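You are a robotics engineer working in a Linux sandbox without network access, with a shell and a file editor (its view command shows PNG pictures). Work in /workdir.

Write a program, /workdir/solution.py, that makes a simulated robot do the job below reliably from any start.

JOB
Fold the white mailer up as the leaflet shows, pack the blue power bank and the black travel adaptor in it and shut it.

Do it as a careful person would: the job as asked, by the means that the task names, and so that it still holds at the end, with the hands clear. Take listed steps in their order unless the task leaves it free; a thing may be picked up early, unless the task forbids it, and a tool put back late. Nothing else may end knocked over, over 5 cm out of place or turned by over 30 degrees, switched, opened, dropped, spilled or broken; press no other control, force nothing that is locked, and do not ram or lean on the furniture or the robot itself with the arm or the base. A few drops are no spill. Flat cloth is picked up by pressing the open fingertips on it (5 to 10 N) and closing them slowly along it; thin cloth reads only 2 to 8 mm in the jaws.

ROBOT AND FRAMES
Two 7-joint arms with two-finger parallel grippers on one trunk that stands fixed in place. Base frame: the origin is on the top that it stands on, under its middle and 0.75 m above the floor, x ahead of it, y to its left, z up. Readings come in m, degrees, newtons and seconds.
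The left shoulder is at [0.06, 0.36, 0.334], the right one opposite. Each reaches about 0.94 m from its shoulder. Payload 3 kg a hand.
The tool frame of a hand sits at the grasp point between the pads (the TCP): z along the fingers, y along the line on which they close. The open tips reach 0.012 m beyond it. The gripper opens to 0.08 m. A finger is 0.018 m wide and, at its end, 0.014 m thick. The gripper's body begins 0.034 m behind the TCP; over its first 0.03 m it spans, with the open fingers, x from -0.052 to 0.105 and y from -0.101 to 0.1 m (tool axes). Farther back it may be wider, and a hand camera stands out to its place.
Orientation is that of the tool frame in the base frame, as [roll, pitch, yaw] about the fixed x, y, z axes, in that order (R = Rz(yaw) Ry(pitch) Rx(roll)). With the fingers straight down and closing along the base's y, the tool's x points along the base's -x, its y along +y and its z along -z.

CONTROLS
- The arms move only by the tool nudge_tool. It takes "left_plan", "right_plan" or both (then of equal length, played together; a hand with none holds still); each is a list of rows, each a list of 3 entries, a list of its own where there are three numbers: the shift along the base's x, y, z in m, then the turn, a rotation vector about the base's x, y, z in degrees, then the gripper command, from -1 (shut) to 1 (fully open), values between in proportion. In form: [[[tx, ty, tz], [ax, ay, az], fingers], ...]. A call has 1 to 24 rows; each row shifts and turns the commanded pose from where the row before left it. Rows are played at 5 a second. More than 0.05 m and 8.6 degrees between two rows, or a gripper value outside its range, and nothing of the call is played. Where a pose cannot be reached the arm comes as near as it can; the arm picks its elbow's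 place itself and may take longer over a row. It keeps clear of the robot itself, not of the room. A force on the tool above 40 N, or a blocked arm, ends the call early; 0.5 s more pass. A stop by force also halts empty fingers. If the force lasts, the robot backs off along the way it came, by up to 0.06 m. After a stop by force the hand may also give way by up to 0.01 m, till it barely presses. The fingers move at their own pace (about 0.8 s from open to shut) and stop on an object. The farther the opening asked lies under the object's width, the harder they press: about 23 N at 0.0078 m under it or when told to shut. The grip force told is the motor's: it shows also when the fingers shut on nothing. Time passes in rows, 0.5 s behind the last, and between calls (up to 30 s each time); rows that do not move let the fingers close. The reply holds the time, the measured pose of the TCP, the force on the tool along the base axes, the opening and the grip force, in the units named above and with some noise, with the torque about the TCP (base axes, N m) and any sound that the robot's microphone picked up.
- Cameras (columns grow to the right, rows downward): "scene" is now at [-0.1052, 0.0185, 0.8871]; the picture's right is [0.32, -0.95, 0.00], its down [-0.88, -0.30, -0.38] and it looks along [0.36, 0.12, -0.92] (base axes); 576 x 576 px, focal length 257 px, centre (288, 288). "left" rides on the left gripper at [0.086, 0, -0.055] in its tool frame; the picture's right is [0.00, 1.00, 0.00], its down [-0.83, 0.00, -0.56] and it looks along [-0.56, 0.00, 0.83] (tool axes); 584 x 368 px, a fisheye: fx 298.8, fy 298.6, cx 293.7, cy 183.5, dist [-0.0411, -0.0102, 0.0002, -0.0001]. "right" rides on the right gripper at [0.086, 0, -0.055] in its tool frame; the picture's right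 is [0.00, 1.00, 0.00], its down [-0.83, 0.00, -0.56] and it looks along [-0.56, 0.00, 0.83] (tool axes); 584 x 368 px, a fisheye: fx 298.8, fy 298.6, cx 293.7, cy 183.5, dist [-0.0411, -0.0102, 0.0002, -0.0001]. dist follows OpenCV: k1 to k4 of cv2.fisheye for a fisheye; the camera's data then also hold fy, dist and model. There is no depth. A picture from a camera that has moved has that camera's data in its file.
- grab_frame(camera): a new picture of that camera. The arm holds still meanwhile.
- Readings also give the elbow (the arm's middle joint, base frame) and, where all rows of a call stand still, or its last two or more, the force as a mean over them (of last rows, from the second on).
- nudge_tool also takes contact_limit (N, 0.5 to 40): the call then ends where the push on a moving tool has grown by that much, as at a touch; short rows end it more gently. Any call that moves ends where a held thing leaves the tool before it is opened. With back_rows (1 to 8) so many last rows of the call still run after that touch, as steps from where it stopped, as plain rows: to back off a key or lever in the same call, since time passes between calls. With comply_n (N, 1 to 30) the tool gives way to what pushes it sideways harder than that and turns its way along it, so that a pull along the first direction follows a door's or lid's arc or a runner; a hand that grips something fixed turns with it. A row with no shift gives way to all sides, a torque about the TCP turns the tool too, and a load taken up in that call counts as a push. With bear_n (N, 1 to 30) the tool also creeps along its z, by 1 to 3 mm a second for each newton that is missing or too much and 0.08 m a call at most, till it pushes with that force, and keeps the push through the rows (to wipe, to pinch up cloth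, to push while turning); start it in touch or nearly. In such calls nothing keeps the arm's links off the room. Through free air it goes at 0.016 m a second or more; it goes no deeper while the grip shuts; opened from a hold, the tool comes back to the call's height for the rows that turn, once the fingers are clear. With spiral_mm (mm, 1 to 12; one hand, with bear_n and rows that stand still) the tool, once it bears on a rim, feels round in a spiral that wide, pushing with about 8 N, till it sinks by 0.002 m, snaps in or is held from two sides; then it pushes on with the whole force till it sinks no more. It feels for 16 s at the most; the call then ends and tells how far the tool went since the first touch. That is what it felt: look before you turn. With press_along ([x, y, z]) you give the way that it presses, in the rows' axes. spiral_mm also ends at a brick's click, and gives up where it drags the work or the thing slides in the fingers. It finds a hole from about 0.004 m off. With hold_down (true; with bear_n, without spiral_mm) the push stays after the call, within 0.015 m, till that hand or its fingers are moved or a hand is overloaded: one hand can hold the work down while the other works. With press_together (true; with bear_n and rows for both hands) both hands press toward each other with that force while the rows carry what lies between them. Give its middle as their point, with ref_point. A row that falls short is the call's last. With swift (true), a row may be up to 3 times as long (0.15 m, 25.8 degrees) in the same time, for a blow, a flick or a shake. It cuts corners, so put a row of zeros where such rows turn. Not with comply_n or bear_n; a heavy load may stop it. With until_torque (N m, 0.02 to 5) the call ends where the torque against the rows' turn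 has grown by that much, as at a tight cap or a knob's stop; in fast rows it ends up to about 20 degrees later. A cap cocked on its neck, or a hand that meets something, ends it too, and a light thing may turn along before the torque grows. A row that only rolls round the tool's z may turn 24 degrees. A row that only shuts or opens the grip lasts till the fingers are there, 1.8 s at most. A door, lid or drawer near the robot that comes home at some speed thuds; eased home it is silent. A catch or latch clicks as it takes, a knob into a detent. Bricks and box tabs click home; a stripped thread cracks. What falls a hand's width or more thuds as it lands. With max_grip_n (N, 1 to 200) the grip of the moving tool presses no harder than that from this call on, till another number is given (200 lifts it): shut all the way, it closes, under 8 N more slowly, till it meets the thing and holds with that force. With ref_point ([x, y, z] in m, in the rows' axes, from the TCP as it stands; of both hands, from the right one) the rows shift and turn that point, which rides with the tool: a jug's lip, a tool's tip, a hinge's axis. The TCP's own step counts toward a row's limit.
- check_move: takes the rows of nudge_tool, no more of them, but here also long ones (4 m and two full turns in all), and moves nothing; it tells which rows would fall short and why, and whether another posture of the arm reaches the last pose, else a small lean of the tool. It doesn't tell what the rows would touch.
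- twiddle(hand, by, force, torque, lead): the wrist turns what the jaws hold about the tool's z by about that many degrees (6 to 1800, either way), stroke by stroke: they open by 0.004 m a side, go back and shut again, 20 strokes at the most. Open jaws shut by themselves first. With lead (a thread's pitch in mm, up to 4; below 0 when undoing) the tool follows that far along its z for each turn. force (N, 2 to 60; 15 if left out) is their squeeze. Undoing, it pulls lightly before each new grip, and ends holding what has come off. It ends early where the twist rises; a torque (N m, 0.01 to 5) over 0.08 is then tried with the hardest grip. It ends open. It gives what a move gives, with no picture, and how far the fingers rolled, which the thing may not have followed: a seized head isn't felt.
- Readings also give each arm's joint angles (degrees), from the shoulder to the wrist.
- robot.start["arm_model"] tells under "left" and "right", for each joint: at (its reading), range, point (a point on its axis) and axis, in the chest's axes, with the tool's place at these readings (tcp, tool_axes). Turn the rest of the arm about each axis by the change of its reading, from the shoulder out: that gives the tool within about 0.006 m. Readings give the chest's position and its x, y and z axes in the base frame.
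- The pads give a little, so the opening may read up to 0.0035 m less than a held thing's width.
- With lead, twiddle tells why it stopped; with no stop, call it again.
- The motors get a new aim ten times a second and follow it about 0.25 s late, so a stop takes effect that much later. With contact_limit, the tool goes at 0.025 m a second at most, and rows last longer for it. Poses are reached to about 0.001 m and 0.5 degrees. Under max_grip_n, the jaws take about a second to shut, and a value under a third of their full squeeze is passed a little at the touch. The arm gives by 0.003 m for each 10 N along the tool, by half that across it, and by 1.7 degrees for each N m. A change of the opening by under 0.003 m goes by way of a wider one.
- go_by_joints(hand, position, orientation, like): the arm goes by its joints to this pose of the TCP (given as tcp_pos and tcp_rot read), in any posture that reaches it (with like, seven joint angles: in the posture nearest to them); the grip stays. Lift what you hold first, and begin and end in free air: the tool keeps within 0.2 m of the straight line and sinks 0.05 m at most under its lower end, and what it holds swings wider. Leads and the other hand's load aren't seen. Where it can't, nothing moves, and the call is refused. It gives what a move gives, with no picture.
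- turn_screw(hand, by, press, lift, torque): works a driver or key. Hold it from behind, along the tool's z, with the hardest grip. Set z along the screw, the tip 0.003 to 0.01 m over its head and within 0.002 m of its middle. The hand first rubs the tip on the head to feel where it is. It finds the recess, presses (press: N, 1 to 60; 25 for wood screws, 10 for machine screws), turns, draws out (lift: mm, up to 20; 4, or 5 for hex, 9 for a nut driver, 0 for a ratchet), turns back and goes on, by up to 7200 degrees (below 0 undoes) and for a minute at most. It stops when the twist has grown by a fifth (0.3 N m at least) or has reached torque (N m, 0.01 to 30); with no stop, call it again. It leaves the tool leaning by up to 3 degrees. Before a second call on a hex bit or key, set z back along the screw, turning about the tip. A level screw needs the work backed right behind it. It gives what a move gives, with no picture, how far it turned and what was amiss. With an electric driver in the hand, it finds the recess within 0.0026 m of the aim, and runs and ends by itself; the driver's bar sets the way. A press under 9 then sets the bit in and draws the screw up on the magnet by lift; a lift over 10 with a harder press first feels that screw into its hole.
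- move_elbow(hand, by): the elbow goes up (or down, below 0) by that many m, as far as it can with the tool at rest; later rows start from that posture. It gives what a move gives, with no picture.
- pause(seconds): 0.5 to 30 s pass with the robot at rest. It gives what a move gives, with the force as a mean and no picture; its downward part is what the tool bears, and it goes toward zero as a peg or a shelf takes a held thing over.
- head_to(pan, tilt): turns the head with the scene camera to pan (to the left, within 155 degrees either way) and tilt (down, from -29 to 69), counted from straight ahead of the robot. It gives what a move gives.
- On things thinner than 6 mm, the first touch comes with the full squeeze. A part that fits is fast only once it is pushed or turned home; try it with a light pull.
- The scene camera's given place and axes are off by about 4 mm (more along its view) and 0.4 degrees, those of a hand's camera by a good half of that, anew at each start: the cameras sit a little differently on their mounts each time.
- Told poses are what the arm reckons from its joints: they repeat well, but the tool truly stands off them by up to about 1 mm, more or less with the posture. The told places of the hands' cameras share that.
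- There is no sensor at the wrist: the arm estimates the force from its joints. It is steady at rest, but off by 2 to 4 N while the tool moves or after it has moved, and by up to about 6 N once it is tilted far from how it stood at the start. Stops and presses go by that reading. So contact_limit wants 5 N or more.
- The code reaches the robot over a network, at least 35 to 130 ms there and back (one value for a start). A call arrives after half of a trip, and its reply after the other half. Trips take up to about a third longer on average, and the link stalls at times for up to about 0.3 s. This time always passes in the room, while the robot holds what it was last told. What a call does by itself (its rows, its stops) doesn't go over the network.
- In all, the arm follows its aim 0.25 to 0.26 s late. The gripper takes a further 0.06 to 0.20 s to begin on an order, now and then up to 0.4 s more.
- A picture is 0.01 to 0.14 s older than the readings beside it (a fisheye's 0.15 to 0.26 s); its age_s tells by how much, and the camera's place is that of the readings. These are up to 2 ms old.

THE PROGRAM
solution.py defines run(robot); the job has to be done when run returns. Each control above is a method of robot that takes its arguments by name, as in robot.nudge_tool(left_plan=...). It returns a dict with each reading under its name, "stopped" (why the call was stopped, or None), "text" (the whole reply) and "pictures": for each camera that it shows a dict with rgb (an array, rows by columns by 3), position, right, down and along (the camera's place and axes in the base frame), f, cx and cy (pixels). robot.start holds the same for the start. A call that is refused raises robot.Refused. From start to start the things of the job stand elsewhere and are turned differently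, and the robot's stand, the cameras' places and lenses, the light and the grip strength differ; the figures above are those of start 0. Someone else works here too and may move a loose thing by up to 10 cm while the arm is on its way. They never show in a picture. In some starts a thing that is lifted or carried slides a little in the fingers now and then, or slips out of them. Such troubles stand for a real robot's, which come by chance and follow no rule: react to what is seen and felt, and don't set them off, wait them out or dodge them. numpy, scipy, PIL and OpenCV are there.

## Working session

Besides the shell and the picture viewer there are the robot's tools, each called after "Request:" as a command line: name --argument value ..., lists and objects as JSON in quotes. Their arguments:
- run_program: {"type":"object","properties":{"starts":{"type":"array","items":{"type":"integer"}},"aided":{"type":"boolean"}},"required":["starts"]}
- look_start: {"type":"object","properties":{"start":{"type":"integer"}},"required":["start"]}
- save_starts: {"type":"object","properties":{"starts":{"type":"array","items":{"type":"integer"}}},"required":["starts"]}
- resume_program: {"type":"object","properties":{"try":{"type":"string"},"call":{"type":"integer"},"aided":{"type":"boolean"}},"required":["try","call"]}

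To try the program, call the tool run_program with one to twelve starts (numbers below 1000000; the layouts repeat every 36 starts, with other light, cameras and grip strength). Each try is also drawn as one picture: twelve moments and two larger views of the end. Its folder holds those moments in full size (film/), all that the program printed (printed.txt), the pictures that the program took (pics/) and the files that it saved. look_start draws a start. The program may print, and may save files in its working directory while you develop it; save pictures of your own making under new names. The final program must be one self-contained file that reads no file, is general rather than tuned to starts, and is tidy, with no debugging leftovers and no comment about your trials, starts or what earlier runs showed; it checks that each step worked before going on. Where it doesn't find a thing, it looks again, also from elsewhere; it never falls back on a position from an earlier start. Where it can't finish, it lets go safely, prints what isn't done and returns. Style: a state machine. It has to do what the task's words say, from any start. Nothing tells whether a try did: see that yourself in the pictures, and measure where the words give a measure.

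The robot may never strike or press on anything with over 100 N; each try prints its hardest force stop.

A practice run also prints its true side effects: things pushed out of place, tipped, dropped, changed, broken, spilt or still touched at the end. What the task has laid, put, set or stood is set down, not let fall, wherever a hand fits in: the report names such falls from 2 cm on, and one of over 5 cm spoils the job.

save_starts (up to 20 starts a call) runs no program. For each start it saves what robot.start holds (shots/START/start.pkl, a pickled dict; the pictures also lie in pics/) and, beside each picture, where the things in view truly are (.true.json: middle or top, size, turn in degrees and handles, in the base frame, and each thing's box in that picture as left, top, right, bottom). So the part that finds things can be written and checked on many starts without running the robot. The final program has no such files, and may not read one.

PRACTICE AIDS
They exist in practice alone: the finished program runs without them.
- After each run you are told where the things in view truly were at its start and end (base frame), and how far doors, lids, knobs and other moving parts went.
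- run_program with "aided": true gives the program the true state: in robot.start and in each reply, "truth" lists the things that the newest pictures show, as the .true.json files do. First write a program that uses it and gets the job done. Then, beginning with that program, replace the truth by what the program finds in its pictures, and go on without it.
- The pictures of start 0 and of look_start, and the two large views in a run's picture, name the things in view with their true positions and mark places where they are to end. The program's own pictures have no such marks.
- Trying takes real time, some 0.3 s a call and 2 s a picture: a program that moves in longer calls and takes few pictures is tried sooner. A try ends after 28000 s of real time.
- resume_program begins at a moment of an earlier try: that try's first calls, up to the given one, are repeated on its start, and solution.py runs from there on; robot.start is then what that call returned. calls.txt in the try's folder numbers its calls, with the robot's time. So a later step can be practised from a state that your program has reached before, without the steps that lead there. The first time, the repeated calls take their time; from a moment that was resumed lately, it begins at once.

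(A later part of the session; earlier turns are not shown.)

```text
truly, at the end (base frame, m): white mailer middle [0.284, -0.004, 0.002], turned -88.0 degrees; folded teal t-shirt middle [0.305, -0.398, 0.031], turned -89.0 degrees; red t-shirt middle [0.552, 0.339, 0.023], its own corners (two of the hem, then the upper outer ends) [[0.636, 0.307, 0.007], [0.553, 0.294, 0.026], [0.521, 0.386, 0.006], [0.629, 0.223, 0.006]], the middle of its top edge [0.461, 0.345, 0.008], 25% lying open; folded teal t-shirt middle [0.314, -0.393, 0.01], turned -91.0 degrees; laundry tray middle [0.561, 0.188, 0.02], turned -90.0 degrees; white mailer right wall top middle [0.288, -0.094, 0.075], turned to 79.3 degrees (shut 90.0, open 0.0); white mailer left wall top middle [0.281, 0.086, 0.075], turned to 79.9 degrees (shut 90.0, open 0.0); white mailer left back ear middle [0.314, 0.087, 0.036], turned to 89.6 degrees (shut 90.0, open 0.0); white mailer right outer wall middle [0.288, -0.097, 0.038], turned to 89.7 degrees (shut 90.0, open 0.0); white mailer right lid wing middle [0.289, -0.086, 0.045], turned to 89.2 degrees (shut 90.0, open 0.0); white mailer right inner wall middle [0.288, -0.09, 0.04], turned to 100.1 degrees (shut 90.0, open 0.0); white mailer left outer wall middle [0.281, 0.09, 0.038], turned to 89.7 degrees (shut 90.0, open 0.0); white mailer left inner wall middle [0.281, 0.082, 0.04], turned to 99.5 degrees (shut 90.0, open 0.0); yellow long-sleeved t-shirt middle [0.566, 0.043, 0.024], its own corners (two of the hem, then the upper outer ends) [[0.628, 0.083, 0.009], [0.632, 0.043, 0.006], [0.602, -0.036, 0.008], [0.489, 0.051, 0.006]], the middle of its top edge [0.59, -0.039, 0.006], 18% lying open; white mailer lid middle [0.285, -0.004, 0.072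], turned to 91.2 degrees (shut 90.0, open 0.0); mailer leaflet middle [0.481, 0.743, 0.133], turned -88.0 degrees
truly, parts that move: white mailer left front ear turns from 90 (shut) to 0 (open) degrees: -0 at the start, -0.4 to 147 on the way, 89.6 at the end; white mailer left inner wall turns from 90 (shut) to 0 (open) degrees: 0 at the start, 0 to 111.1 on the way, 99.5 at the end; white mailer left wall top turns from 90 (shut) to 0 (open) degrees: 0 at the start, 0 to 99.4 on the way, 79.9 at the end; white mailer left outer wall turns from 90 (shut) to 0 (open) degrees: 0 at the start, -0.1 to 90.3 on the way, 89.7 at the end; white mailer front wall turns from 90 (shut) to 0 (open) degrees: 0 at the start, 0 to 132.4 on the way, 89.2 at the end; white mailer left back ear turns from 90 (shut) to 0 (open) degrees: 0 at the start, -2.1 to 152.9 on the way, 89.6 at the end; white mailer left lid wing turns from 90 (shut) to 0 (open) degrees: 0 at the start, -0.1 to 152.7 on the way, 89.2 at the end; white mailer right front ear turns from 90 (shut) to 0 (open) degrees: -0 at the start, -0 to 146.6 on the way, 89.6 at the end
Not done: shutting the lid.

start 41: the program ran to its end; ended at 1261 s after 747 calls; force stops 20, the hardest at 52 N; side effects: none; picture: runs/069_start41/film.png
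truly, at the start (base frame, m): white mailer middle [0.212, 0.016, 0.002], turned 59.0 degrees; blue power bank middle [0.206, -0.252, 0.011], turned -46.0 degrees; white mailer inside top [0.208, 0.018, 0.003], turned 59.0 degrees; black travel adaptor middle [0.334, 0.416, 0.013], turned -58.0 degrees; white mailer right inner wall middle [0.32, 0.195, 0.002], turned to 0.0 degrees (shut 90.0, open 0.0); white mailer right wall top middle [0.3, 0.161, 0.002], turned to 0.0 degrees (shut 90.0, open 0.0); white mailer right front ear middle [0.355, 0.067, 0.002], turned to -0.0 degrees (shut 90.0, open 0.0); white mailer right outer wall middle [0.279, 0.127, 0.002], turned to 0.0 degrees (shut 90.0, open 0.0); white mailer front wall middle [0.295, -0.035, 0.002], turned to 0.0 degrees (shut 90.0, open 0.0); white mailer right back ear middle [0.19, 0.166, 0.002], turned to 0.0 degrees (shut 90.0, open 0.0)
truly, at the end (base frame, m): white mailer middle [0.28, 0.0, 0.002], turned -90.0 degrees; blue power bank middle [0.301, 0.662, 0.011], turned -38.0 degrees; white mailer inside top [0.284, 0.0, 0.003], turned -90.0 degrees; black travel adaptor middle [0.334, 0.416, 0.013], turned -58.0 degrees; white mailer left lid wing middle [0.402, 0.084, 0.108], turned to 85.5 degrees (shut 90.0, open 0.0); white mailer right lid wing middle [0.402, -0.084, 0.108], turned to 86.5 degrees (shut 90.0, open 0.0); white mailer left wall top middle [0.28, 0.144, 0.057], turned to 58.7 degrees (shut 90.0, open 0.0); white mailer left inner wall middle [0.28, 0.111, 0.076], turned to 50.2 degrees (shut 90.0, open 0.0); white mailer right wall top middle [0.279, -0.09, 0.075], turned to 80.1 degrees (shut 90.0, open 0.0); white mailer left outer wall middle [0.28, 0.119, 0.028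], turned to 45.5 degrees (shut 90.0, open 0.0); white mailer left back ear middle [0.316, 0.091, 0.038], turned to 88.1 degrees (shut 90.0, open 0.0); white mailer right back ear middle [0.315, -0.09, 0.038], turned to 89.5 degrees (shut 90.0, open 0.0); white mailer right outer wall middle [0.279, -0.093, 0.038], turned to 89.7 degrees (shut 90.0, open 0.0); white mailer right inner wall middle [0.279, -0.086, 0.04], turned to 99.2 degrees (shut 90.0, open 0.0); white mailer left front ear middle [0.246, 0.092, 0.037], turned to 86.6 degrees (shut 90.0, open 0.0); white mailer tuck flap middle [0.479, 0.0, 0.118], turned to 57.7 degrees (shut 90.0, open 0.0)
truly, parts that move: white mailer right inner wall turns from 90 (shut) to 0 (open) degrees: 0 at the start, 0 to 111.1 on the way, 99.2 at the end; white mailer right wall top turns from 90 (shut) to 0 (open) degrees: 0 at the start, -0.3 to 93.2 on the way, 80.1 at the end; white mailer right front ear turns from 90 (shut) to 0 (open) degrees: -0 at the start, -0.1 to 147.2 on the way, 89.6 at the end; white mailer right outer wall turns from 90 (shut) to 0 (open) degrees: 0 at the start, -0.2 to 90.3 on the way, 89.7 at the end; white mailer front wall turns from 90 (shut) to 0 (open) degrees: 0 at the start, 0 to 133.7 on the way, 90.1 at the end; white mailer right back ear turns from 90 (shut) to 0 (open) degrees: 0 at the start, -1.3 to 153.2 on the way, 89.5 at the end; white mailer left front ear turns from 90 (shut) to 0 (open) degrees: -0 at the start, -0 to 146.8 on the way, 86.6 at the end; white mailer left outer wall turns from 90 (shut) to 0 (open) degrees: 0 at the start, -0.1 to 90.3 on the way, 45.5 at the end
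While locking the left side: a move was stopped or fell short.
While locking the left side: a move was stopped or fell short.
While locking the left side: a move was stopped or fell short.
While locking the left side: a move was stopped or fell short.
While locking the left side: a move was stopped or fell short.
Not done: locking the left side, packing the power bank and the adaptor, shutting the lid.

start 45: the program ran to its end; ended at 1381 s after 852 calls; force stops 12, the hardest at 40 N; side effects: none; picture: runs/069_start45/film.png
truly, at the start (base frame, m): white mailer middle [0.077, 0.155, 0.002], turned -91.0 degrees; blue power bank middle [0.261, 0.552, 0.011], turned 72.0 degrees; white mailer inside top [0.081, 0.155, 0.003], turned -91.0 degrees; black travel adaptor middle [0.256, -0.165, 0.013], turned 87.0 degrees; yellow long-sleeved t-shirt middle [0.565, 0.044, 0.024], its own corners (two of the hem, then the upper outer ends) [[0.627, 0.084, 0.009], [0.631, 0.044, 0.006], [0.601, -0.035, 0.008], [0.488, 0.052, 0.006]], the middle of its top edge [0.589, -0.038, 0.006], 18% lying open; laundry tray middle [0.56, 0.19, 0.02], turned -90.0 degrees; white mailer tuck flap middle [0.365, 0.149, 0.002], turned to -0.0 degrees (shut 90.0, open 0.0); red t-shirt middle [0.552, 0.34, 0.023], its own corners (two of the hem, then the upper outer ends) [[0.636, 0.308, 0.007], [0.553, 0.295, 0.026], [0.521, 0.388, 0.006], [0.629, 0.224, 0.006]], the middle of its top edge [0.461, 0.346, 0.008], 25% lying open; white mailer right lid wing middle [0.27, 0.041, 0.002], turned to 0.0 degrees (shut 90.0, open 0.0); white mailer lid middle [0.272, 0.151, 0.002], turned to -0.0 degrees (shut 90.0, open 0.0); mailer leaflet middle [0.591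, 0.748, 0.133], turned -91.0 degrees; white mailer left lid wing middle [0.274, 0.26, 0.002], turned to 0.0 degrees (shut 90.0, open 0.0); white mailer right back ear middle [0.171, 0.035, 0.002], turned to 0.0 degrees (shut 90.0, open 0.0); white mailer back wall middle [0.176, 0.153, 0.002], turned to -0.0 degrees (shut 90.0, open 0.0); white mailer left back ear middle [0.177, 0.271, 0.002], turned to 0.0 degrees (shut 90.0, open 0.0)
truly, at the end (base frame, m): white mailer middle [0.273, -0.001, 0.002], turned -91.0 degrees; folded teal t-shirt middle [0.305, -0.398, 0.031], turned -89.0 degrees; red t-shirt middle [0.555, 0.334, 0.023], its own corners (two of the hem, then the upper outer ends) [[0.639, 0.302, 0.007], [0.556, 0.288, 0.025], [0.524, 0.381, 0.006], [0.633, 0.218, 0.006]], the middle of its top edge [0.464, 0.339, 0.008], 25% lying open; folded teal t-shirt middle [0.314, -0.394, 0.01], turned -92.0 degrees; laundry tray middle [0.565, 0.183, 0.02], turned -90.0 degrees; white mailer left wall top middle [0.274, 0.089, 0.075], turned to 81.2 degrees (shut 90.0, open 0.0); white mailer right wall top middle [0.272, -0.091, 0.075], turned to 80.0 degrees (shut 90.0, open 0.0); white mailer right back ear middle [0.307, -0.091, 0.038], turned to 89.6 degrees (shut 90.0, open 0.0); white mailer left back ear middle [0.309, 0.089, 0.038], turned to 89.5 degrees (shut 90.0, open 0.0); white mailer left outer wall middle [0.274, 0.093, 0.038], turned to 89.7 degrees (shut 90.0, open 0.0); white mailer right outer wall middle [0.272, -0.094, 0.038], turned to 89.7 degrees (shut 90.0, open 0.0); white mailer right lid wing middle [0.278, -0.083, 0.045], turned to 89.2 degrees (shut 90.0, open 0.0); white mailer left inner wall middle [0.274, 0.085, 0.04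], turned to 98.2 degrees (shut 90.0, open 0.0); white mailer right inner wall middle [0.273, -0.087, 0.04], turned to 99.4 degrees (shut 90.0, open 0.0); yellow long-sleeved t-shirt middle [0.57, 0.038, 0.024], its own corners (two of the hem, then the upper outer ends) [[0.632, 0.078, 0.009], [0.636, 0.038, 0.006], [0.606, -0.041, 0.008], [0.493, 0.045, 0.006]], the middle of its top edge [0.594, -0.045, 0.006], 19% lying open; white mailer lid middle [0.277, -0.001, 0.072], turned to 94.2 degrees (shut 90.0, open 0.0)
truly, parts that move: white mailer tuck flap turns from 90 (shut) to 0 (open) degrees: -0 at the start, -0 to 114.4 on the way, 85.2 at the end; white mailer right lid wing turns from 90 (shut) to 0 (open) degrees: 0 at the start, 0 to 154.3 on the way, 89.2 at the end; white mailer lid turns from 90 (shut) to 0 (open) degrees: -0 at the start, -136.2 to 94.2 on the way, 94.2 at the end; white mailer left lid wing turns from 90 (shut) to 0 (open) degrees: 0 at the start, -0.1 to 151.7 on the way, 89.2 at the end; white mailer right back ear turns from 90 (shut) to 0 (open) degrees: 0 at the start, -1.5 to 152.9 on the way, 89.6 at the end; white mailer back wall turns from 90 (shut) to 0 (open) degrees: -0 at the start, -0.1 to 134.9 on the way, 88 at the end; white mailer left back ear turns from 90 (shut) to 0 (open) degrees: 0 at the start, -1.5 to 153.5 on the way, 89.5 at the end; white mailer right inner wall turns from 90 (shut) to 0 (open) degrees: 0 at the start, 0 to 110.6 on the way, 99.4 at the end
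While locking the left side: the side did not stay up.
While locking the left side: a move was stopped or fell short.
Not done: shutting the lid.

start 48: the program ran to its end; ended at 721 s after 382 calls; force stops 2, the hardest at 40 N; side effects: none; picture: runs/069_start48/film.png
truly, at the start (base frame, m): white mailer middle [0.244, 0.17, 0.002], turned 64.0 degrees; blue power bank middle [0.184, -0.209, 0.011], turned 107.0 degrees; white mailer inside top [0.241, 0.172, 0.003], turned 64.0 degrees; black travel adaptor middle [0.248, 0.561, 0.013], turned 144.0 degrees; white mailer right inner wall middle [0.335, 0.358, 0.002], turned to 0.0 degrees (shut 90.0, open 0.0); white mailer right wall top middle [0.318, 0.323, 0.002], turned to 0.0 degrees (shut 90.0, open 0.0); white mailer right outer wall middle [0.301, 0.287, 0.002], turned to 0.0 degrees (shut 90.0, open 0.0); white mailer right front ear middle [0.382, 0.234, 0.002], turned to -0.0 degrees (shut 90.0, open 0.0); white mailer right back ear middle [0.208, 0.318, 0.002], turned to 0.0 degrees (shut 90.0, open 0.0); white mailer right lid wing middle [0.116, 0.353, 0.002], turned to 0.0 degrees (shut 90.0, open 0.0); white mailer front wall middle [0.332, 0.128, 0.002], turned to 0.0 degrees (shut 90.0, open 0.0); white mailer back wall middle [0.156, 0.212, 0.002], turned to -0.0 degrees (shut 90.0, open 0.0); white mailer left front ear middle [0.281, 0.022, 0.002], turned to -0.0 degrees (shut 90.0, open 0.0); white mailer lid middle [0.069, 0.254, 0.002], turned to -0.0 degrees (shut 90.0, open 0.0)
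truly, at the end (base frame, m): white mailer middle [0.29, -0.04, 0.002], turned -91.0 degrees; blue power bank middle [0.301, 0.741, 0.011], turned -33.0 degrees; white mailer inside top [0.294, -0.04, 0.003], turned -91.0 degrees; black travel adaptor middle [0.248, 0.561, 0.013], turned 144.0 degrees; white mailer right lid wing middle [0.424, -0.124, 0.076], turned to 88.0 degrees (shut 90.0, open 0.0); white mailer right inner wall middle [0.288, -0.249, 0.002], turned to -0.0 degrees (shut 90.0, open 0.0); white mailer right back ear middle [0.385, -0.159, 0.006], turned to 1.2 degrees (shut 90.0, open 0.0); white mailer right wall top middle [0.288, -0.21, 0.002], turned to -0.0 degrees (shut 90.0, open 0.0); white mailer left inner wall middle [0.292, 0.169, 0.003], turned to 0.4 degrees (shut 90.0, open 0.0); white mailer right outer wall middle [0.289, -0.17, 0.002], turned to 0.0 degrees (shut 90.0, open 0.0); white mailer tuck flap middle [0.506, -0.042, 0.131], turned to -41.9 degrees (shut 90.0, open 0.0); white mailer left lid wing middle [0.426, 0.043, 0.076], turned to 85.4 degrees (shut 90.0, open 0.0); white mailer left wall top middle [0.292, 0.13, 0.002], turned to 0.5 degrees (shut 90.0, open 0.0); white mailer lid middle [0.45, -0.042, 0.064], turned to 58.1 degrees (shut 90.0, open 0.0); white mailer right front ear middle [0.201, -0.157, 0.025], turned to 0.0 degrees (shut 90.0, open 0.0); white mailer left back ear middle [0.388, 0.077, 0.006], turned to 0.5 degrees (shut 90.0, open 0.0)
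truly, parts that move: white mailer right inner wall turns from 90 (shut) to 0 (open) degrees: 0 at the start, -1.8 to 0 on the way, -0 at the end; white mailer right wall top turns from 90 (shut) to 0 (open) degrees: 0 at the start, -1.6 to 0 on the way, -0 at the end; white mailer right outer wall turns from 90 (shut) to 0 (open) degrees: 0 at the start, -0.3 to 0.4 on the way, 0 at the end; white mailer right front ear turns from 90 (shut) to 0 (open) degrees: -0 at the start, -0 to 0.1 on the way, 0 at the end; white mailer right back ear turns from 90 (shut) to 0 (open) degrees: 0 at the start, 0 to 1.3 on the way, 1.2 at the end; white mailer right lid wing turns from 90 (shut) to 0 (open) degrees: 0 at the start, 0 to 154.1 on the way, 88 at the end; white mailer front wall turns from 90 (shut) to 0 (open) degrees: 0 at the start, 0 to 75.9 on the way, 42.4 at the end; white mailer back wall turns from 90 (shut) to 0 (open) degrees: -0 at the start, -0.1 to 17.2 on the way, 6.6 at the end
Not done: folding the back wall, folding the front wall, turning the left ears in, turning the right ears in, locking the right side, locking the left side, packing the power bank and the adaptor, shutting the lid.

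start 52: the program ran to its end; ended at 1298 s after 754 calls; force stops 6, the hardest at 49 N; side effects: none; picture: runs/069_start52/film.png
truly, at the start (base frame, m): white mailer middle [0.271, 0.351, 0.002], turned 111.0 degrees; blue power bank middle [0.313, -0.063, 0.011], turned 160.0 degrees; white mailer inside top [0.267, 0.35, 0.003], turned 111.0 degrees; black travel adaptor middle [0.029, 0.696, 0.013], turned 41.0 degrees; white mailer left inner wall middle [0.347, 0.157, 0.002], turned to 0.0 degrees (shut 90.0, open 0.0); white mailer left wall top middle [0.333, 0.193, 0.002], turned to 0.0 degrees (shut 90.0, open 0.0); folded teal t-shirt middle [-0.004, 0.898, 0.031], turned 91.0 degrees; white mailer left front ear middle [0.404, 0.277, 0.002], turned to -0.0 degrees (shut 90.0, open 0.0); white mailer left outer wall middle [0.319, 0.23, 0.002], turned to 0.0 degrees (shut 90.0, open 0.0); folded teal t-shirt middle [-0.013, 0.893, 0.01], turned 89.0 degrees; white mailer left back ear middle [0.224, 0.206, 0.002], turned to 0.0 degrees (shut 90.0, open 0.0); white mailer front wall middle [0.362, 0.387, 0.002], turned to 0.0 degrees (shut 90.0, open 0.0); white mailer right inner wall middle [0.195, 0.546, 0.002], turned to 0.0 degrees (shut 90.0, open 0.0); white mailer left lid wing middle [0.13, 0.178, 0.002], turned to 0.0 degrees (shut 90.0, open 0.0); white mailer right wall top middle [0.209, 0.509, 0.002], turned to 0.0 degrees (shut 90.0, open 0.0)
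truly, at the end (base frame, m): white mailer middle [0.282, 0.074, 0.002], turned -85.0 degrees; blue power bank middle [0.22, 0.761, 0.011], turned -22.0 degrees; white mailer inside top [0.286, 0.075, 0.003], turned -85.0 degrees; white mailer left lid wing middle [0.438, 0.173, 0.071], turned to 86.5 degrees (shut 90.0, open 0.0); white mailer left back ear middle [0.329, 0.178, 0.045], turned to 71.8 degrees (shut 90.0, open 0.0); white mailer left inner wall middle [0.262, 0.282, 0.002], turned to -0.1 degrees (shut 90.0, open 0.0); white mailer left wall top middle [0.266, 0.243, 0.002], turned to 0.5 degrees (shut 90.0, open 0.0); white mailer left outer wall middle [0.27, 0.204, 0.002], turned to 0.0 degrees (shut 90.0, open 0.0); white mailer lid middle [0.437, 0.089, 0.045], turned to -78.5 degrees (shut 90.0, open 0.0); white mailer left front ear middle [0.229, 0.162, 0.043], turned to 85.1 degrees (shut 90.0, open 0.0); white mailer tuck flap middle [0.519, 0.097, 0.046], turned to 57.1 degrees (shut 90.0, open 0.0); white mailer back wall middle [0.362, 0.082, 0.033], turned to 59.5 degrees (shut 90.0, open 0.0); white mailer right inner wall middle [0.297, -0.074, 0.052], turned to 68.7 degrees (shut 90.0, open 0.0); white mailer right wall top middle [0.298, -0.092, 0.02], turned to 43.1 degrees (shut 90.0, open 0.0); white mailer right lid wing middle [0.454, 0.006, 0.071], turned to 85.3 degrees (shut 90.0, open 0.0); white mailer right back ear middle [0.348, -0.019, 0.045], turned to 70.9 degrees (shut 90.0, open 0.0)
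truly, parts that move: white mailer left inner wall turns from 90 (shut) to 0 (open) degrees: 0 at the start, -0.9 to 0 on the way, -0.1 at the end; white mailer left wall top turns from 90 (shut) to 0 (open) degrees: 0 at the start, -0.8 to 0.9 on the way, 0.5 at the end; white mailer left front ear turns from 90 (shut) to 0 (open) degrees: -0 at the start, -0 to 147 on the way, 85.1 at the end; white mailer left outer wall turns from 90 (shut) to 0 (open) degrees: 0 at the start, -0.1 to 1 on the way, 0 at the end; white mailer left back ear turns from 90 (shut) to 0 (open) degrees: 0 at the start, -1.6 to 153.3 on the way, 71.8 at the end; white mailer front wall turns from 90 (shut) to 0 (open) degrees: 0 at the start, 0 to 129.8 on the way, 73.5 at the end; white mailer right inner wall turns from 90 (shut) to 0 (open) degrees: 0 at the start, 0 to 115.3 on the way, 68.7 at the end; white mailer left lid wing turns from 90 (shut) to 0 (open) degrees: 0 at the start, -0.2 to 153.3 on the way, 86.5 at the end
While folding the back wall: a move was stopped or fell short.
While locking the right side: a move was stopped or fell short.
While locking the right side: the finger missed an edge.
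Not done: locking the right side, locking the left side, packing the power bank and the adaptor, shutting the lid.

start 55: the program ran to its end; ended at 485 s after 281 calls; force stops 1, the hardest at 40 N; side effects: none; picture: runs/069_start55/film.png
truly, at the start (base frame, m): white mailer middle [0.094, 0.197, 0.002], turned -10.0 degrees; blue power bank middle [0.25, -0.121, 0.011], turned -97.0 degrees; white mailer inside top [0.095, 0.2, 0.003], turned -10.0 degrees; black travel adaptor middle [0.003, 0.641, 0.013], turned -72.0 degrees; folded teal t-shirt middle [-0.054, 0.848, 0.031], turned 91.0 degrees; folded teal t-shirt middle [-0.063, 0.843, 0.01], turned 89.0 degrees; white mailer right inner wall middle [0.3, 0.16, 0.002], turned to 0.0 degrees (shut 90.0, open 0.0); white mailer right wall top middle [0.261, 0.167, 0.002], turned to 0.0 degrees (shut 90.0, open 0.0); white mailer tuck flap middle [0.144, 0.479, 0.002], turned to -0.0 degrees (shut 90.0, open 0.0)
truly, at the end (base frame, m): white mailer middle [0.849, 0.22, -0.668], turned -122.0 degrees; white mailer inside top [0.846, 0.223, -0.669], turned -122.0 degrees; black travel adaptor middle [0.003, 0.641, 0.013], turned -72.0 degrees
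truly, parts that move: white mailer right inner wall turns from 90 (shut) to 0 (open) degrees: 0 at the start, 0 to 0.1 on the way, 0 at the end; white mailer right wall top turns from 90 (shut) to 0 (open) degrees: 0 at the start, 0 to 0.4 on the way, -0 at the end; white mailer tuck flap turns from 90 (shut) to 0 (open) degrees: -0 at the start, -0 to 106.1 on the way, 58.4 at the end; white mailer right lid wing turns from 90 (shut) to 0 (open) degrees: 0 at the start, 0 to 151.5 on the way, 85.9 at the end; white mailer right back ear turns from 90 (shut) to 0 (open) degrees: 0 at the start, -2 to 0.1 on the way, -1.2 at the end; white mailer lid turns from 90 (shut) to 0 (open) degrees: -0 at the start, -137.1 to 1.3 on the way, -76.4 at the end; white mailer right outer wall turns from 90 (shut) to 0 (open) degrees: 0 at the start, 0 to 0.2 on the way, 0 at the end; white mailer right front ear turns from 90 (shut) to 0 (open) degrees: -0 at the start, -0 to 0.2 on the way, 0.1 at the end
While folding the front wall: the right hand does not reach there.
While folding the front wall: the right hand does not reach there.
While folding the front wall: the right hand does not reach there.
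While folding the front wall: the right hand does not reach there.
While folding the front wall: the right hand does not reach there.
Not done: folding the front wall, turning the left ears in, turning the right ears in, locking the right side, locking the left side, packing the power bank and the adaptor, shutting the lid.

start 60: the program ran to its end; ended at 1116 s after 682 calls; force stops 4, the hardest at 40 N; side effects: none; picture: runs/069_start60/film.png
truly, at the start (base frame, m): white mailer middle [0.16, 0.188, 0.002], turned -140.0 degrees; blue power bank middle [0.12, 0.568, 0.011], turned -107.0 degrees; white mailer inside top [0.162, 0.185, 0.003], turned -140.0 degrees; black travel adaptor middle [0.089, -0.173, 0.013], turned -122.0 degrees; yellow long-sleeved t-shirt middle [0.565, 0.044, 0.024], its own corners (two of the hem, then the upper outer ends) [[0.627, 0.084, 0.009], [0.631, 0.044, 0.006], [0.601, -0.035, 0.008], [0.488, 0.052, 0.006]], the middle of its top edge [0.589, -0.038, 0.006], 18% lying open; laundry tray middle [0.56, 0.19, 0.02], turned -90.0 degrees; white mailer left lid wing middle [0.369, 0.111, 0.002], turned to 0.0 degrees (shut 90.0, open 0.0); white mailer tuck flap middle [0.346, -0.031, 0.002], turned to -0.0 degrees (shut 90.0, open 0.0); red t-shirt middle [0.552, 0.34, 0.023], its own corners (two of the hem, then the upper outer ends) [[0.636, 0.308, 0.007], [0.553, 0.295, 0.026], [0.521, 0.388, 0.006], [0.629, 0.224, 0.006]], the middle of its top edge [0.461, 0.346, 0.008], 25% lying open; white mailer lid middle [0.286, 0.04, 0.002], turned to -0.0 degrees (shut 90.0, open 0.0); white mailer left back ear middle [0.312, 0.191, 0.002], turned to 0.0 degrees (shut 90.0, open 0.0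)
truly, at the end (base frame, m): white mailer middle [0.299, 0.074, 0.002], turned -89.0 degrees; white mailer inside top [0.303, 0.074, 0.003], turned -89.0 degrees; black travel adaptor middle [0.541, -0.44, 0.013], turned -139.0 degrees; folded teal t-shirt middle [0.305, -0.398, 0.031], turned -89.0 degrees; white mailer left lid wing middle [0.45, 0.16, 0.085], turned to 85.8 degrees (shut 90.0, open 0.0); red t-shirt middle [0.552, 0.34, 0.023], its own corners (two of the hem, then the upper outer ends) [[0.636, 0.308, 0.007], [0.553, 0.295, 0.026], [0.521, 0.388, 0.006], [0.629, 0.224, 0.006]], the middle of its top edge [0.461, 0.346, 0.008], 25% lying open; folded teal t-shirt middle [0.313, -0.393, 0.01], turned -91.0 degrees; white mailer left back ear middle [0.348, 0.174, 0.044], turned to 70.0 degrees (shut 90.0, open 0.0); white mailer left inner wall middle [0.296, 0.283, 0.002], turned to -0.1 degrees (shut 90.0, open 0.0); white mailer left wall top middle [0.297, 0.244, 0.002], turned to 0.4 degrees (shut 90.0, open 0.0); white mailer left outer wall middle [0.297, 0.204, 0.002], turned to -0.0 degrees (shut 90.0, open 0.0); laundry tray middle [0.56, 0.19, 0.02], turned -90.0 degrees; white mailer left front ear middle [0.253, 0.168, 0.043], turned to 79.0 degrees (shut 90.0, open 0.0); white mailer lid middle [0.446, 0.076, 0.058], turned to -79.7 degrees (shut 90.0, open 0.0); white mailer tuck flap middle [0.527, 0.077, 0.07], turned to 57.7 degrees (shut 90.0, open 0.0); white mailer back wall middle [0.374, 0.075, 0.036], turned to 68.6 degrees (shut 90.0, open 0.0)
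truly, parts that move: white mailer left lid wing turns from 90 (shut) to 0 (open) degrees: 0 at the start, -0.2 to 152.5 on the way, 85.8 at the end; white mailer tuck flap turns from 90 (shut) to 0 (open) degrees: -0 at the start, -0 to 106 on the way, 57.7 at the end; white mailer lid turns from 90 (shut) to 0 (open) degrees: -0 at the start, -137.5 to 1 on the way, -79.7 at the end; white mailer left back ear turns from 90 (shut) to 0 (open) degrees: 0 at the start, -1.5 to 152.9 on the way, 70 at the end; white mailer left inner wall turns from 90 (shut) to 0 (open) degrees: 0 at the start, -0.1 to 0 on the way, -0.1 at the end; white mailer left wall top turns from 90 (shut) to 0 (open) degrees: 0 at the start, 0 to 0.7 on the way, 0.4 at the end; white mailer left outer wall turns from 90 (shut) to 0 (open) degrees: 0 at the start, -0.3 to 1.5 on the way, -0 at the end; white mailer left front ear turns from 90 (shut) to 0 (open) degrees: -0 at the start, -0 to 147.3 on the way, 79 at the end
While locking the right side: the finger missed an edge.
Not done: locking the right side, locking the left side, packing the power bank and the adaptor, shutting the lid.

start 62: the program ran to its end; ended at 1569 s after 904 calls; force stops 6, the hardest at 40 N; side effects: none; picture: runs/069_start62/film.png
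truly, at the start (base frame, m): white mailer middle [0.228, 0.082, 0.002], turned 87.0 degrees; blue power bank middle [0.26, -0.279, 0.011], turned 77.0 degrees; white mailer inside top [0.224, 0.082, 0.003], turned 87.0 degrees; black travel adaptor middle [0.312, 0.379, 0.013], turned 155.0 degrees; white mailer left front ear middle [0.319, -0.04, 0.002], turned to -0.0 degrees (shut 90.0, open 0.0); white mailer front wall middle [0.326, 0.078, 0.002], turned to 0.0 degrees (shut 90.0, open 0.0); white mailer right front ear middle [0.33, 0.195, 0.002], turned to -0.0 degrees (shut 90.0, open 0.0); white mailer right inner wall middle [0.238, 0.291, 0.002], turned to 0.0 degrees (shut 90.0, open 0.0); white mailer right wall top middle [0.236, 0.252, 0.002], turned to 0.0 degrees (shut 90.0, open 0.0); white mailer right outer wall middle [0.234, 0.212, 0.002], turned to 0.0 degrees (shut 90.0, open 0.0)
truly, at the end (base frame, m): white mailer middle [0.271, 0.001, 0.002], turned -91.0 degrees; white mailer left wall top middle [0.272, 0.091, 0.075], turned to 81.0 degrees (shut 90.0, open 0.0); white mailer right wall top middle [0.269, -0.09, 0.075], turned to 80.9 degrees (shut 90.0, open 0.0); white mailer left back ear middle [0.308, 0.09, 0.038], turned to 89.5 degrees (shut 90.0, open 0.0); white mailer right back ear middle [0.305, -0.09, 0.038], turned to 89.5 degrees (shut 90.0, open 0.0); white mailer left outer wall middle [0.272, 0.094, 0.038], turned to 89.7 degrees (shut 90.0, open 0.0); white mailer right outer wall middle [0.269, -0.093, 0.038], turned to 89.7 degrees (shut 90.0, open 0.0); white mailer right lid wing middle [0.275, -0.082, 0.045], turned to 89.2 degrees (shut 90.0, open 0.0); white mailer left inner wall middle [0.272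, 0.087, 0.04], turned to 98.3 degrees (shut 90.0, open 0.0); white mailer right inner wall middle [0.269, -0.086, 0.04], turned to 98.4 degrees (shut 90.0, open 0.0); white mailer lid middle [0.276, 0.0, 0.072], turned to 95.2 degrees (shut 90.0, open 0.0); white mailer back wall middle [0.334, -0.001, 0.038], turned to 87.0 degrees (shut 90.0, open 0.0)
truly, parts that move: white mailer left front ear turns from 90 (shut) to 0 (open) degrees: -0 at the start, -0 to 147.3 on the way, 89.6 at the end; white mailer front wall turns from 90 (shut) to 0 (open) degrees: 0 at the start, 0 to 128.8 on the way, 89 at the end; white mailer right front ear turns from 90 (shut) to 0 (open) degrees: -0 at the start, -0 to 147.4 on the way, 89.6 at the end; white mailer right inner wall turns from 90 (shut) to 0 (open) degrees: 0 at the start, -0.1 to 104.8 on the way, 98.4 at the end; white mailer right wall top turns from 90 (shut) to 0 (open) degrees: 0 at the start, -0.1 to 98.7 on the way, 80.9 at the end; white mailer right outer wall turns from 90 (shut) to 0 (open) degrees: 0 at the start, -0.5 to 90.3 on the way, 89.7 at the end; white mailer left inner wall turns from 90 (shut) to 0 (open) degrees: 0 at the start, -0.1 to 105.6 on the way, 98.3 at the end; white mailer left wall top turns from 90 (shut) to 0 (open) degrees: 0 at the start, 0 to 99.5 on the way, 81 at the end
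While locking the left side: the side did not stay up.
Not done: shutting the lid.

start 63: the program ran to its end; ended at 1342 s after 835 calls; force stops 12, the hardest at 40 N; side effects: none; picture: runs/069_start63/film.png
truly, at the start (base frame, m): white mailer middle [0.078, 0.184, 0.002], turned -77.0 degrees; blue power bank middle [0.064, 0.625, 0.011], turned 69.0 degrees; white mailer inside top [0.082, 0.185, 0.003], turned -77.0 degrees; black travel adaptor middle [0.154, -0.172, 0.013], turned -21.0 degrees; yellow long-sleeved t-shirt middle [0.565, 0.044, 0.024], its own corners (two of the hem, then the upper outer ends) [[0.627, 0.084, 0.009], [0.631, 0.044, 0.006], [0.601, -0.035, 0.008], [0.488, 0.052, 0.006]], the middle of its top edge [0.589, -0.038, 0.006], 18% lying open; laundry tray middle [0.56, 0.19, 0.02], turned -90.0 degrees; red t-shirt middle [0.552, 0.34, 0.023], its own corners (two of the hem, then the upper outer ends) [[0.636, 0.308, 0.007], [0.553, 0.295, 0.026], [0.521, 0.388, 0.006], [0.629, 0.224, 0.006]], the middle of its top edge [0.461, 0.346, 0.008], 25% lying open; white mailer tuck flap middle [0.358, 0.248, 0.002], turned to -0.0 degrees (shut 90.0, open 0.0); white mailer right lid wing middle [0.292, 0.121, 0.002], turned to 0.0 degrees (shut 90.0, open 0.0)
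truly, at the end (base frame, m): white mailer middle [0.271, -0.002, 0.002], turned -90.0 degrees; folded teal t-shirt middle [0.305, -0.398, 0.031], turned -89.0 degrees; red t-shirt middle [0.553, 0.337, 0.023], its own corners (two of the hem, then the upper outer ends) [[0.637, 0.305, 0.007], [0.554, 0.292, 0.026], [0.523, 0.384, 0.006], [0.631, 0.221, 0.006]], the middle of its top edge [0.462, 0.343, 0.008], 25% lying open; folded teal t-shirt middle [0.313, -0.393, 0.01], turned -91.0 degrees; laundry tray middle [0.563, 0.186, 0.02], turned -90.0 degrees; white mailer right wall top middle [0.27, -0.092, 0.075], turned to 80.5 degrees (shut 90.0, open 0.0); white mailer left wall top middle [0.272, 0.088, 0.075], turned to 80.1 degrees (shut 90.0, open 0.0); white mailer right back ear middle [0.306, -0.092, 0.038], turned to 89.5 degrees (shut 90.0, open 0.0); white mailer left back ear middle [0.308, 0.088, 0.038], turned to 89.5 degrees (shut 90.0, open 0.0); white mailer right outer wall middle [0.27, -0.095, 0.038], turned to 89.7 degrees (shut 90.0, open 0.0); white mailer right lid wing middle [0.277, -0.084, 0.045], turned to 89.2 degrees (shut 90.0, open 0.0); white mailer left outer wall middle [0.272, 0.092, 0.038], turned to 89.7 degrees (shut 90.0, open 0.0); white mailer right inner wall middle [0.27, -0.088, 0.04], turned to 98.9 degrees (shut 90.0, open 0.0); white mailer left inner wall middle [0.272, 0.084, 0.04], turned to 99.3 degrees (shut 90.0, open 0.0); yellow long-sleeved t-shirt middle [0.567, 0.041, 0.024], its own corners (two of the hem, then the upper outer ends) [[0.629, 0.081, 0.009], [0.633, 0.041, 0.006], [0.603, -0.037, 0.008], [0.491, 0.049, 0.006]], the middle of its top edge [0.592, -0.041, 0.006], 18% lying open; white mailer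 lid middle [0.277, -0.002, 0.072], turned to 95.5 degrees (shut 90.0, open 0.0)
truly, parts that move: white mailer tuck flap turns from 90 (shut) to 0 (open) degrees: -0 at the start, -0 to 110.9 on the way, 83.7 at the end; white mailer right lid wing turns from 90 (shut) to 0 (open) degrees: 0 at the start, 0 to 153.9 on the way, 89.2 at the end; white mailer left lid wing turns from 90 (shut) to 0 (open) degrees: 0 at the start, -0.1 to 152.6 on the way, 89.2 at the end; white mailer lid turns from 90 (shut) to 0 (open) degrees: -0 at the start, -136.2 to 95.5 on the way, 95.5 at the end; white mailer left back ear turns from 90 (shut) to 0 (open) degrees: 0 at the start, -1.8 to 153.4 on the way, 89.5 at the end; white mailer right inner wall turns from 90 (shut) to 0 (open) degrees: 0 at the start, -0.1 to 109.7 on the way, 98.9 at the end; white mailer back wall turns from 90 (shut) to 0 (open) degrees: -0 at the start, -0 to 135.1 on the way, 86.7 at the end; white mailer right back ear turns from 90 (shut) to 0 (open) degrees: 0 at the start, -1.8 to 153.5 on the way, 89.5 at the end
While locking the left side: the side did not stay up.
While locking the left side: a move was stopped or fell short.
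Not done: shutting the lid.

start 65: the program ran to its end; ended at 1457 s after 854 calls; force stops 5, the hardest at 40 N; side effects: none; picture: runs/069_start65/film.png
truly, at the start (base frame, m): white mailer middle [0.258, 0.268, 0.002], turned 67.0 degrees; blue power bank middle [0.091, -0.142, 0.011], turned 133.0 degrees; white mailer inside top [0.254, 0.269, 0.003], turned 67.0 degrees; black travel adaptor middle [0.187, 0.661, 0.013], turned 60.0 degrees; folded teal t-shirt middle [-0.004, 0.898, 0.031], turned 91.0 degrees; folded teal t-shirt middle [-0.013, 0.893, 0.01], turned 89.0 degrees; white mailer left front ear middle [0.301, 0.122, 0.002], turned to -0.0 degrees (shut 90.0, open 0.0); white mailer front wall middle [0.348, 0.23, 0.002], turned to 0.0 degrees (shut 90.0, open 0.0); white mailer right front ear middle [0.393, 0.338, 0.002], turned to -0.0 degrees (shut 90.0, open 0.0); white mailer right lid wing middle [0.121, 0.444, 0.002], turned to 0.0 degrees (shut 90.0, open 0.0); white mailer left outer wall middle [0.207, 0.148, 0.002], turned to 0.0 degrees (shut 90.0, open 0.0); white mailer left wall top middle [0.192, 0.111, 0.002], turned to 0.0 degrees (shut 90.0, open 0.0); white mailer left inner wall middle [0.177, 0.075, 0.002], turned to 0.0 degrees (shut 90.0, open 0.0)
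truly, at the end (base frame, m): white mailer middle [0.289, -0.003, 0.002], turned -88.0 degrees; white mailer right wall top middle [0.292, -0.094, 0.075], turned to 81.0 degrees (shut 90.0, open 0.0); white mailer left wall top middle [0.286, 0.087, 0.075], turned to 80.5 degrees (shut 90.0, open 0.0); white mailer left back ear middle [0.319, 0.088, 0.036], turned to 89.6 degrees (shut 90.0, open 0.0); white mailer right outer wall middle [0.293, -0.097, 0.038], turned to 89.7 degrees (shut 90.0, open 0.0); white mailer right lid wing middle [0.293, -0.086, 0.045], turned to 89.2 degrees (shut 90.0, open 0.0); white mailer right inner wall middle [0.292, -0.09, 0.04], turned to 98.4 degrees (shut 90.0, open 0.0); white mailer left outer wall middle [0.286, 0.09, 0.038], turned to 89.7 degrees (shut 90.0, open 0.0); white mailer left inner wall middle [0.286, 0.083, 0.04], turned to 98.8 degrees (shut 90.0, open 0.0); white mailer lid middle [0.289, -0.003, 0.072], turned to 91.2 degrees (shut 90.0, open 0.0); white mailer back wall middle [0.35, -0.001, 0.038], turned to 91.0 degrees (shut 90.0, open 0.0)
truly, parts that move: white mailer left front ear turns from 90 (shut) to 0 (open) degrees: -0 at the start, -3.3 to 146.8 on the way, 89.6 at the end; white mailer front wall turns from 90 (shut) to 0 (open) degrees: 0 at the start, 0 to 136.2 on the way, 89.2 at the end; white mailer right front ear turns from 90 (shut) to 0 (open) degrees: -0 at the start, -3.3 to 147 on the way, 89.6 at the end; white mailer right lid wing turns from 90 (shut) to 0 (open) degrees: 0 at the start, 0 to 155.3 on the way, 89.2 at the end; white mailer left outer wall turns from 90 (shut) to 0 (open) degrees: 0 at the start, -0.1 to 90.3 on the way, 89.7 at the end; white mailer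 left wall top turns from 90 (shut) to 0 (open) degrees: 0 at the start, 0 to 99.5 on the way, 80.5 at the end; white mailer left inner wall turns from 90 (shut) to 0 (open) degrees: 0 at the start, 0 to 108.9 on the way, 98.8 at the end; white mailer right inner wall turns from 90 (shut) to 0 (open) degrees: 0 at the start, -0.7 to 105 on the way, 98.4 at the end
While making room: the blue power bank is not where it was.
Not done: shutting the lid.
```

Request:
resume_program --try "068_start3" --call 724 --aided true

```text
start 3: the program ran to its end; ended at 1614 s after 239 calls; force stops 5, the hardest at 40 N; side effects: none; picture: runs/070_start3/film.png
truly, at the start (base frame, m): white mailer middle [0.175, 0.109, 0.002], turned 135.0 degrees; blue power bank middle [0.232, 0.538, 0.011], turned 89.0 degrees; white mailer inside top [0.172, 0.106, 0.003], turned 135.0 degrees; black travel adaptor middle [0.078, -0.22, 0.013], turned -169.0 degrees; yellow long-sleeved t-shirt middle [0.565, 0.044, 0.024], its own corners (two of the hem, then the upper outer ends) [[0.627, 0.084, 0.009], [0.631, 0.043, 0.006], [0.601, -0.035, 0.008], [0.488, 0.052, 0.006]], the middle of its top edge [0.589, -0.039, 0.006], 18% lying open; laundry tray middle [0.56, 0.19, 0.02], turned -90.0 degrees; white mailer left front ear middle [0.326, 0.094, 0.002], turned to -0.0 degrees (shut 90.0, open 0.0); red t-shirt middle [0.552, 0.34, 0.023], its own corners (two of the hem, then the upper outer ends) [[0.636, 0.308, 0.007], [0.553, 0.295, 0.026], [0.521, 0.387, 0.006], [0.629, 0.224, 0.006]], the middle of its top edge [0.461, 0.346, 0.008], 25% lying open; white mailer left inner wall middle [0.323, -0.039, 0.002], turned to 0.0 degrees (shut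 90.0, open 0.0); white mailer left wall top middle [0.295, -0.011, 0.002], turned to 0.0 degrees (shut 90.0, open 0.0); white mailer left outer wall middle [0.267, 0.017, 0.002], turned to 0.0 degrees (shut 90.0, open 0.0)
truly, at the end (base frame, m): white mailer middle [0.287, -0.003, 0.002], turned -87.0 degrees; folded teal t-shirt middle [0.305, -0.398, 0.031], turned -89.0 degrees; red t-shirt middle [0.553, 0.338, 0.023], its own corners (two of the hem, then the upper outer ends) [[0.636, 0.306, 0.007], [0.553, 0.293, 0.026], [0.522, 0.385, 0.006], [0.63, 0.222, 0.006]], the middle of its top edge [0.461, 0.344, 0.008], 25% lying open; folded teal t-shirt middle [0.313, -0.394, 0.01], turned -91.0 degrees; laundry tray middle [0.561, 0.187, 0.02], turned -90.0 degrees; white mailer right wall top middle [0.292, -0.093, 0.075], turned to 80.8 degrees (shut 90.0, open 0.0); white mailer left wall top middle [0.282, 0.087, 0.075], turned to 80.4 degrees (shut 90.0, open 0.0); white mailer left back ear middle [0.315, 0.088, 0.036], turned to 89.6 degrees (shut 90.0, open 0.0); white mailer right outer wall middle [0.292, -0.097, 0.038], turned to 89.7 degrees (shut 90.0, open 0.0); white mailer right lid wing middle [0.293, -0.086, 0.045], turned to 89.2 degrees (shut 90.0, open 0.0); white mailer right inner wall middle [0.292, -0.09, 0.04], turned to 98.6 degrees (shut 90.0, open 0.0); white mailer left outer wall middle [0.282, 0.09, 0.038], turned to 89.7 degrees (shut 90.0, open 0.0); white mailer left inner wall middle [0.283, 0.083, 0.04], turned to 98.9 degrees (shut 90.0, open 0.0); yellow long-sleeved t-shirt middle [0.566, 0.043, 0.024], its own corners (two of the hem, then the upper outer ends) [[0.628, 0.082, 0.009], [0.632, 0.042, 0.006], [0.602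, -0.036, 0.008], [0.489, 0.051, 0.006]], the middle of its top edge [0.59, -0.04, 0.006], 18% lying open; white mailer lid middle [0.287, -0.003, 0.072], turned to 91.2 degrees (shut 90.0, open 0.0); mailer leaflet middle [0.481, 0.743, 0.133], turned -88.0 degrees
truly, parts that move: white mailer left front ear turns from 90 (shut) to 0 (open) degrees: -0 at the start, -0.7 to 147.1 on the way, 89.6 at the end; white mailer left inner wall turns from 90 (shut) to 0 (open) degrees: 0 at the start, 0 to 106.1 on the way, 98.9 at the end; white mailer left wall top turns from 90 (shut) to 0 (open) degrees: 0 at the start, 0 to 99.3 on the way, 80.4 at the end; white mailer left outer wall turns from 90 (shut) to 0 (open) degrees: 0 at the start, -0.1 to 90.3 on the way, 89.7 at the end; white mailer left back ear turns from 90 (shut) to 0 (open) degrees: 0 at the start, -1.6 to 153.5 on the way, 89.6 at the end; white mailer left lid wing turns from 90 (shut) to 0 (open) degrees: 0 at the start, -0.2 to 153.4 on the way, 89.2 at the end; white mailer front wall turns from 90 (shut) to 0 (open) degrees: 0 at the start, 0 to 134.6 on the way, 89 at the end; white mailer right front ear turns from 90 (shut) to 0 (open) degrees: -0 at the start, -0.7 to 147.1 on the way, 89.6 at the end
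Not done: shutting the lid.
```

```bash
cd /workdir; cat dev/lg.sh; grep -c PERR runs/069_*/log.txt; dev/lg.sh 069_start65 lid 170 | head -40
```

```text
#!/bin/bash
# lg.sh RUN [FROMSTATE]
sed 's/hardest press of base.*//; s/; the commanded pose.*//; s/(the readings are.*//; s/ | box / |/; s/ lt=0 / /' /workdir/runs/$1/log.txt | grep -v "^   \[[0-9]*\] [a-z_]* *$" | sed -n "/^== ${2:-survey}/,\$p" | grep -v "^\[[0-9]*\]   \(push\|drag\|prise\|bend\|take\|drop\|turn_ear\|carry\|pick\|gather\)" | grep -v "^== \|^\[[0-9]*\]       \." | cut -c1-${3:-190}
runs/069_start36/log.txt:1
runs/069_start37/log.txt:0
runs/069_start39/log.txt:2
runs/069_start41/log.txt:1
runs/069_start45/log.txt:0
runs/069_start48/log.txt:5
runs/069_start52/log.txt:4
runs/069_start55/log.txt:5
runs/069_start60/log.txt:2
runs/069_start62/log.txt:1
runs/069_start63/log.txt:2
runs/069_start65/log.txt:3
[631]   raise_lid t=1112 |278,-2,-90 B=87 L=-6 T=60 li=99 lo=90 lt=80 lw=85 rbe=90 ri=99 ro=90 rt=81 rw=88
[638] SHAPE3 0.79 err 1.7,-0.1,-0.4  t=1119 |278,-2,-90 B=87 F=90 L=-6 T=60 lbe=90 lfe=90 li=99 lo=90 lt=80 lw=85 rbe=90 rfe=90 ri=99 ro=90 rt=81 rw=88
[668]   tuck_lid t=1167 |290,-4,-88 B=91 F=90 L=37 T=51 li=99 lo=90 lt=80 lw=88 ri=98 ro=90 rt=81 rw=89
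[675] SHAPE3 0.75 err 0.1,0.3,0.1 L+6 T-7 t=1175 |290,-4,-88 B=91 F=90 L=37 T=51 lbe=90 lfe=90 li=99 lo=90 lt=80 lw=88 rbe=90 rfe=90 ri=98 ro=90 rt=81 rw=89
[705]   tuck_lid t=1220 |289,-4,-88 B=91 F=89 L=91 T=88 lo=90 lt=80 lw=89 ri=98 ro=90 rt=81 rw=89
[712] SHAPE3 0.73 err 1.1,0.7,-0.2 L-10 T+12 t=1227 |289,-4,-88 B=91 F=89 L=91 T=88 lbe=90 lfe=90 li=99 lo=90 lt=80 lw=89 rbe=90 rfe=90 ri=98 ro=90 rt=81 rw=89
[717] SHAPE4 0.72 err 0.6,0.5,-0.3 L-8 T+9 t=1235 |289,-4,-88 B=91 F=89 L=91 T=88 lbe=90 lfe=90 li=99 lo=90 lt=80 lw=89 rbe=90 rfe=90 ri=98 ro=90 rt=81 rw=89
[726]   press_lid t=1255 |289,-4,-88 B=91 F=89 L=91 T=88 lbe=90 li=99 lo=90 lt=80 ri=98 ro=90 rt=81 rw=89
[733] SHAPE3 0.72 err 1.3,0.7,-0.2 L-10 T+12 t=1261 |289,-4,-88 B=91 F=89 L=91 T=88 lbe=90 lfe=90 li=99 lo=90 lt=80 lw=89 rbe=90 rfe=90 ri=98 ro=90 rt=81 rw=89
[738] SHAPE4 0.72 err 0.7,0.5,-0.4 L-10 T+11 t=1269 |289,-4,-88 B=91 F=89 L=91 T=88 lbe=90 lfe=90 li=99 lo=90 lt=80 lw=89 rbe=90 rfe=90 ri=98 ro=90 rt=81 rw=89
[747]   press_lid t=1288 |289,-4,-88 B=91 F=89 L=91 T=88 lbe=90 li=99 lo=90 lt=80 ri=98 ro=90 rt=81 rw=89
[754] SHAPE3 0.72 err 1.3,0.8,-0.3 L-10 T+12 t=1294 |289,-4,-88 B=91 F=89 L=91 T=88 lbe=90 lfe=90 li=99 lo=90 lt=80 lw=89 rbe=90 rfe=90 ri=98 ro=90 rt=81 rw=89
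[759] SHAPE4 0.71 err 0.8,0.5,-0.4 L-10 T+11 t=1302 |289,-4,-88 B=91 F=89 L=91 T=88 lbe=90 lfe=90 li=99 lo=90 lt=80 lw=89 rbe=90 rfe=90 ri=98 ro=90 rt=81 rw=89
[768]   press_lid t=1321 |289,-4,-88 B=91 F=89 L=91 T=88 lbe=90 li=99 lo=90 lt=80 ri=98 ro=90 rt=81 rw=89
[775] SHAPE3 0.73 err 1.1,0.7,-0.2 L-10 T+12 t=1327 |289,-4,-88 B=91 F=89 L=91 T=88 lbe=90 lfe=90 li=99 lo=90 lt=80 lw=89 rbe=90 rfe=90 ri=98 ro=90 rt=81 rw=89
[780] SHAPE4 0.72 err 0.7,0.5,-0.3 L-10 T+11 t=1335 |289,-4,-88 B=91 F=89 L=91 T=88 lbe=90 lfe=90 li=99 lo=90 lt=80 lw=89 rbe=90 rfe=90 ri=98 ro=90 rt=81 rw=89
[789]   press_lid t=1354 |289,-4,-88 B=91 F=89 L=91 T=88 lbe=90 li=99 lo=90 lt=80 ri=98 ro=90 rt=81 rw=89
[796] SHAPE3 0.72 err 1.2,0.9,-0.2 L-10 T+12 t=1361 |289,-4,-88 B=91 F=89 L=91 T=88 lbe=90 lfe=90 li=99 lo=90 lt=80 lw=89 rbe=90 rfe=90 ri=98 ro=90 rt=81 rw=89
[801] SHAPE4 0.71 err 0.8,0.5,-0.4 L-10 T+10 t=1368 |289,-4,-88 B=91 F=89 L=91 T=88 lbe=90 lfe=90 li=99 lo=90 lt=80 lw=89 rbe=90 rfe=90 ri=98 ro=90 rt=81 rw=89
[810]   press_lid t=1388 |289,-4,-88 B=91 F=89 L=91 T=88 lbe=90 li=99 lo=90 lt=80 ri=98 ro=90 rt=81 rw=89
[817] SHAPE3 0.72 err 0.9,0.6,-0.3 L-10 T+12 t=1394 |289,-4,-88 B=91 F=89 L=91 T=88 lbe=90 lfe=90 li=99 lo=90 lt=80 lw=89 rbe=90 rfe=90 ri=98 ro=90 rt=81 rw=89
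[822] SHAPE4 0.71 err 0.4,0.0,-0.5 L-10 T+11 t=1402 |289,-4,-88 B=91 F=89 L=91 T=88 lbe=90 lfe=90 li=99 lo=90 lt=80 lw=89 rbe=90 rfe=90 ri=98 ro=90 rt=81 rw=89
[831]   press_lid t=1421 |289,-4,-88 B=91 F=89 L=91 T=88 lbe=90 li=99 lo=90 lt=80 ri=98 ro=90 rt=81 rw=89
[838] SHAPE3 0.72 err 1.1,0.5,-0.3 L-10 T+12 t=1427 |289,-4,-88 B=91 F=89 L=91 T=88 lbe=90 lfe=90 li=99 lo=90 lt=80 lw=89 rbe=90 rfe=90 ri=98 ro=90 rt=81 rw=89
[843] SHAPE4 0.70 err 0.6,0.2,-0.4 L-10 T+11 t=1435 |289,-4,-88 B=91 F=89 L=91 T=88 lbe=90 lfe=90 li=99 lo=90 lt=80 lw=89 rbe=90 rfe=90 ri=98 ro=90 rt=81 rw=89
[852]   press_lid t=1454 |289,-3,-88 B=91 F=89 L=91 T=88 lbe=90 li=99 lo=90 lt=80 ri=98 ro=90 rt=81 rw=89
[854] end t=1456 | l [420,360,260] F[-1,-1,0] g80 | r [420,-360,260] F[-1,0,1] g0 |289,-3,-88 B=91 L=91 lbe=90 li=99 lo=90 lt=80 ri=98 ro=90 rt=81 rw=89
```

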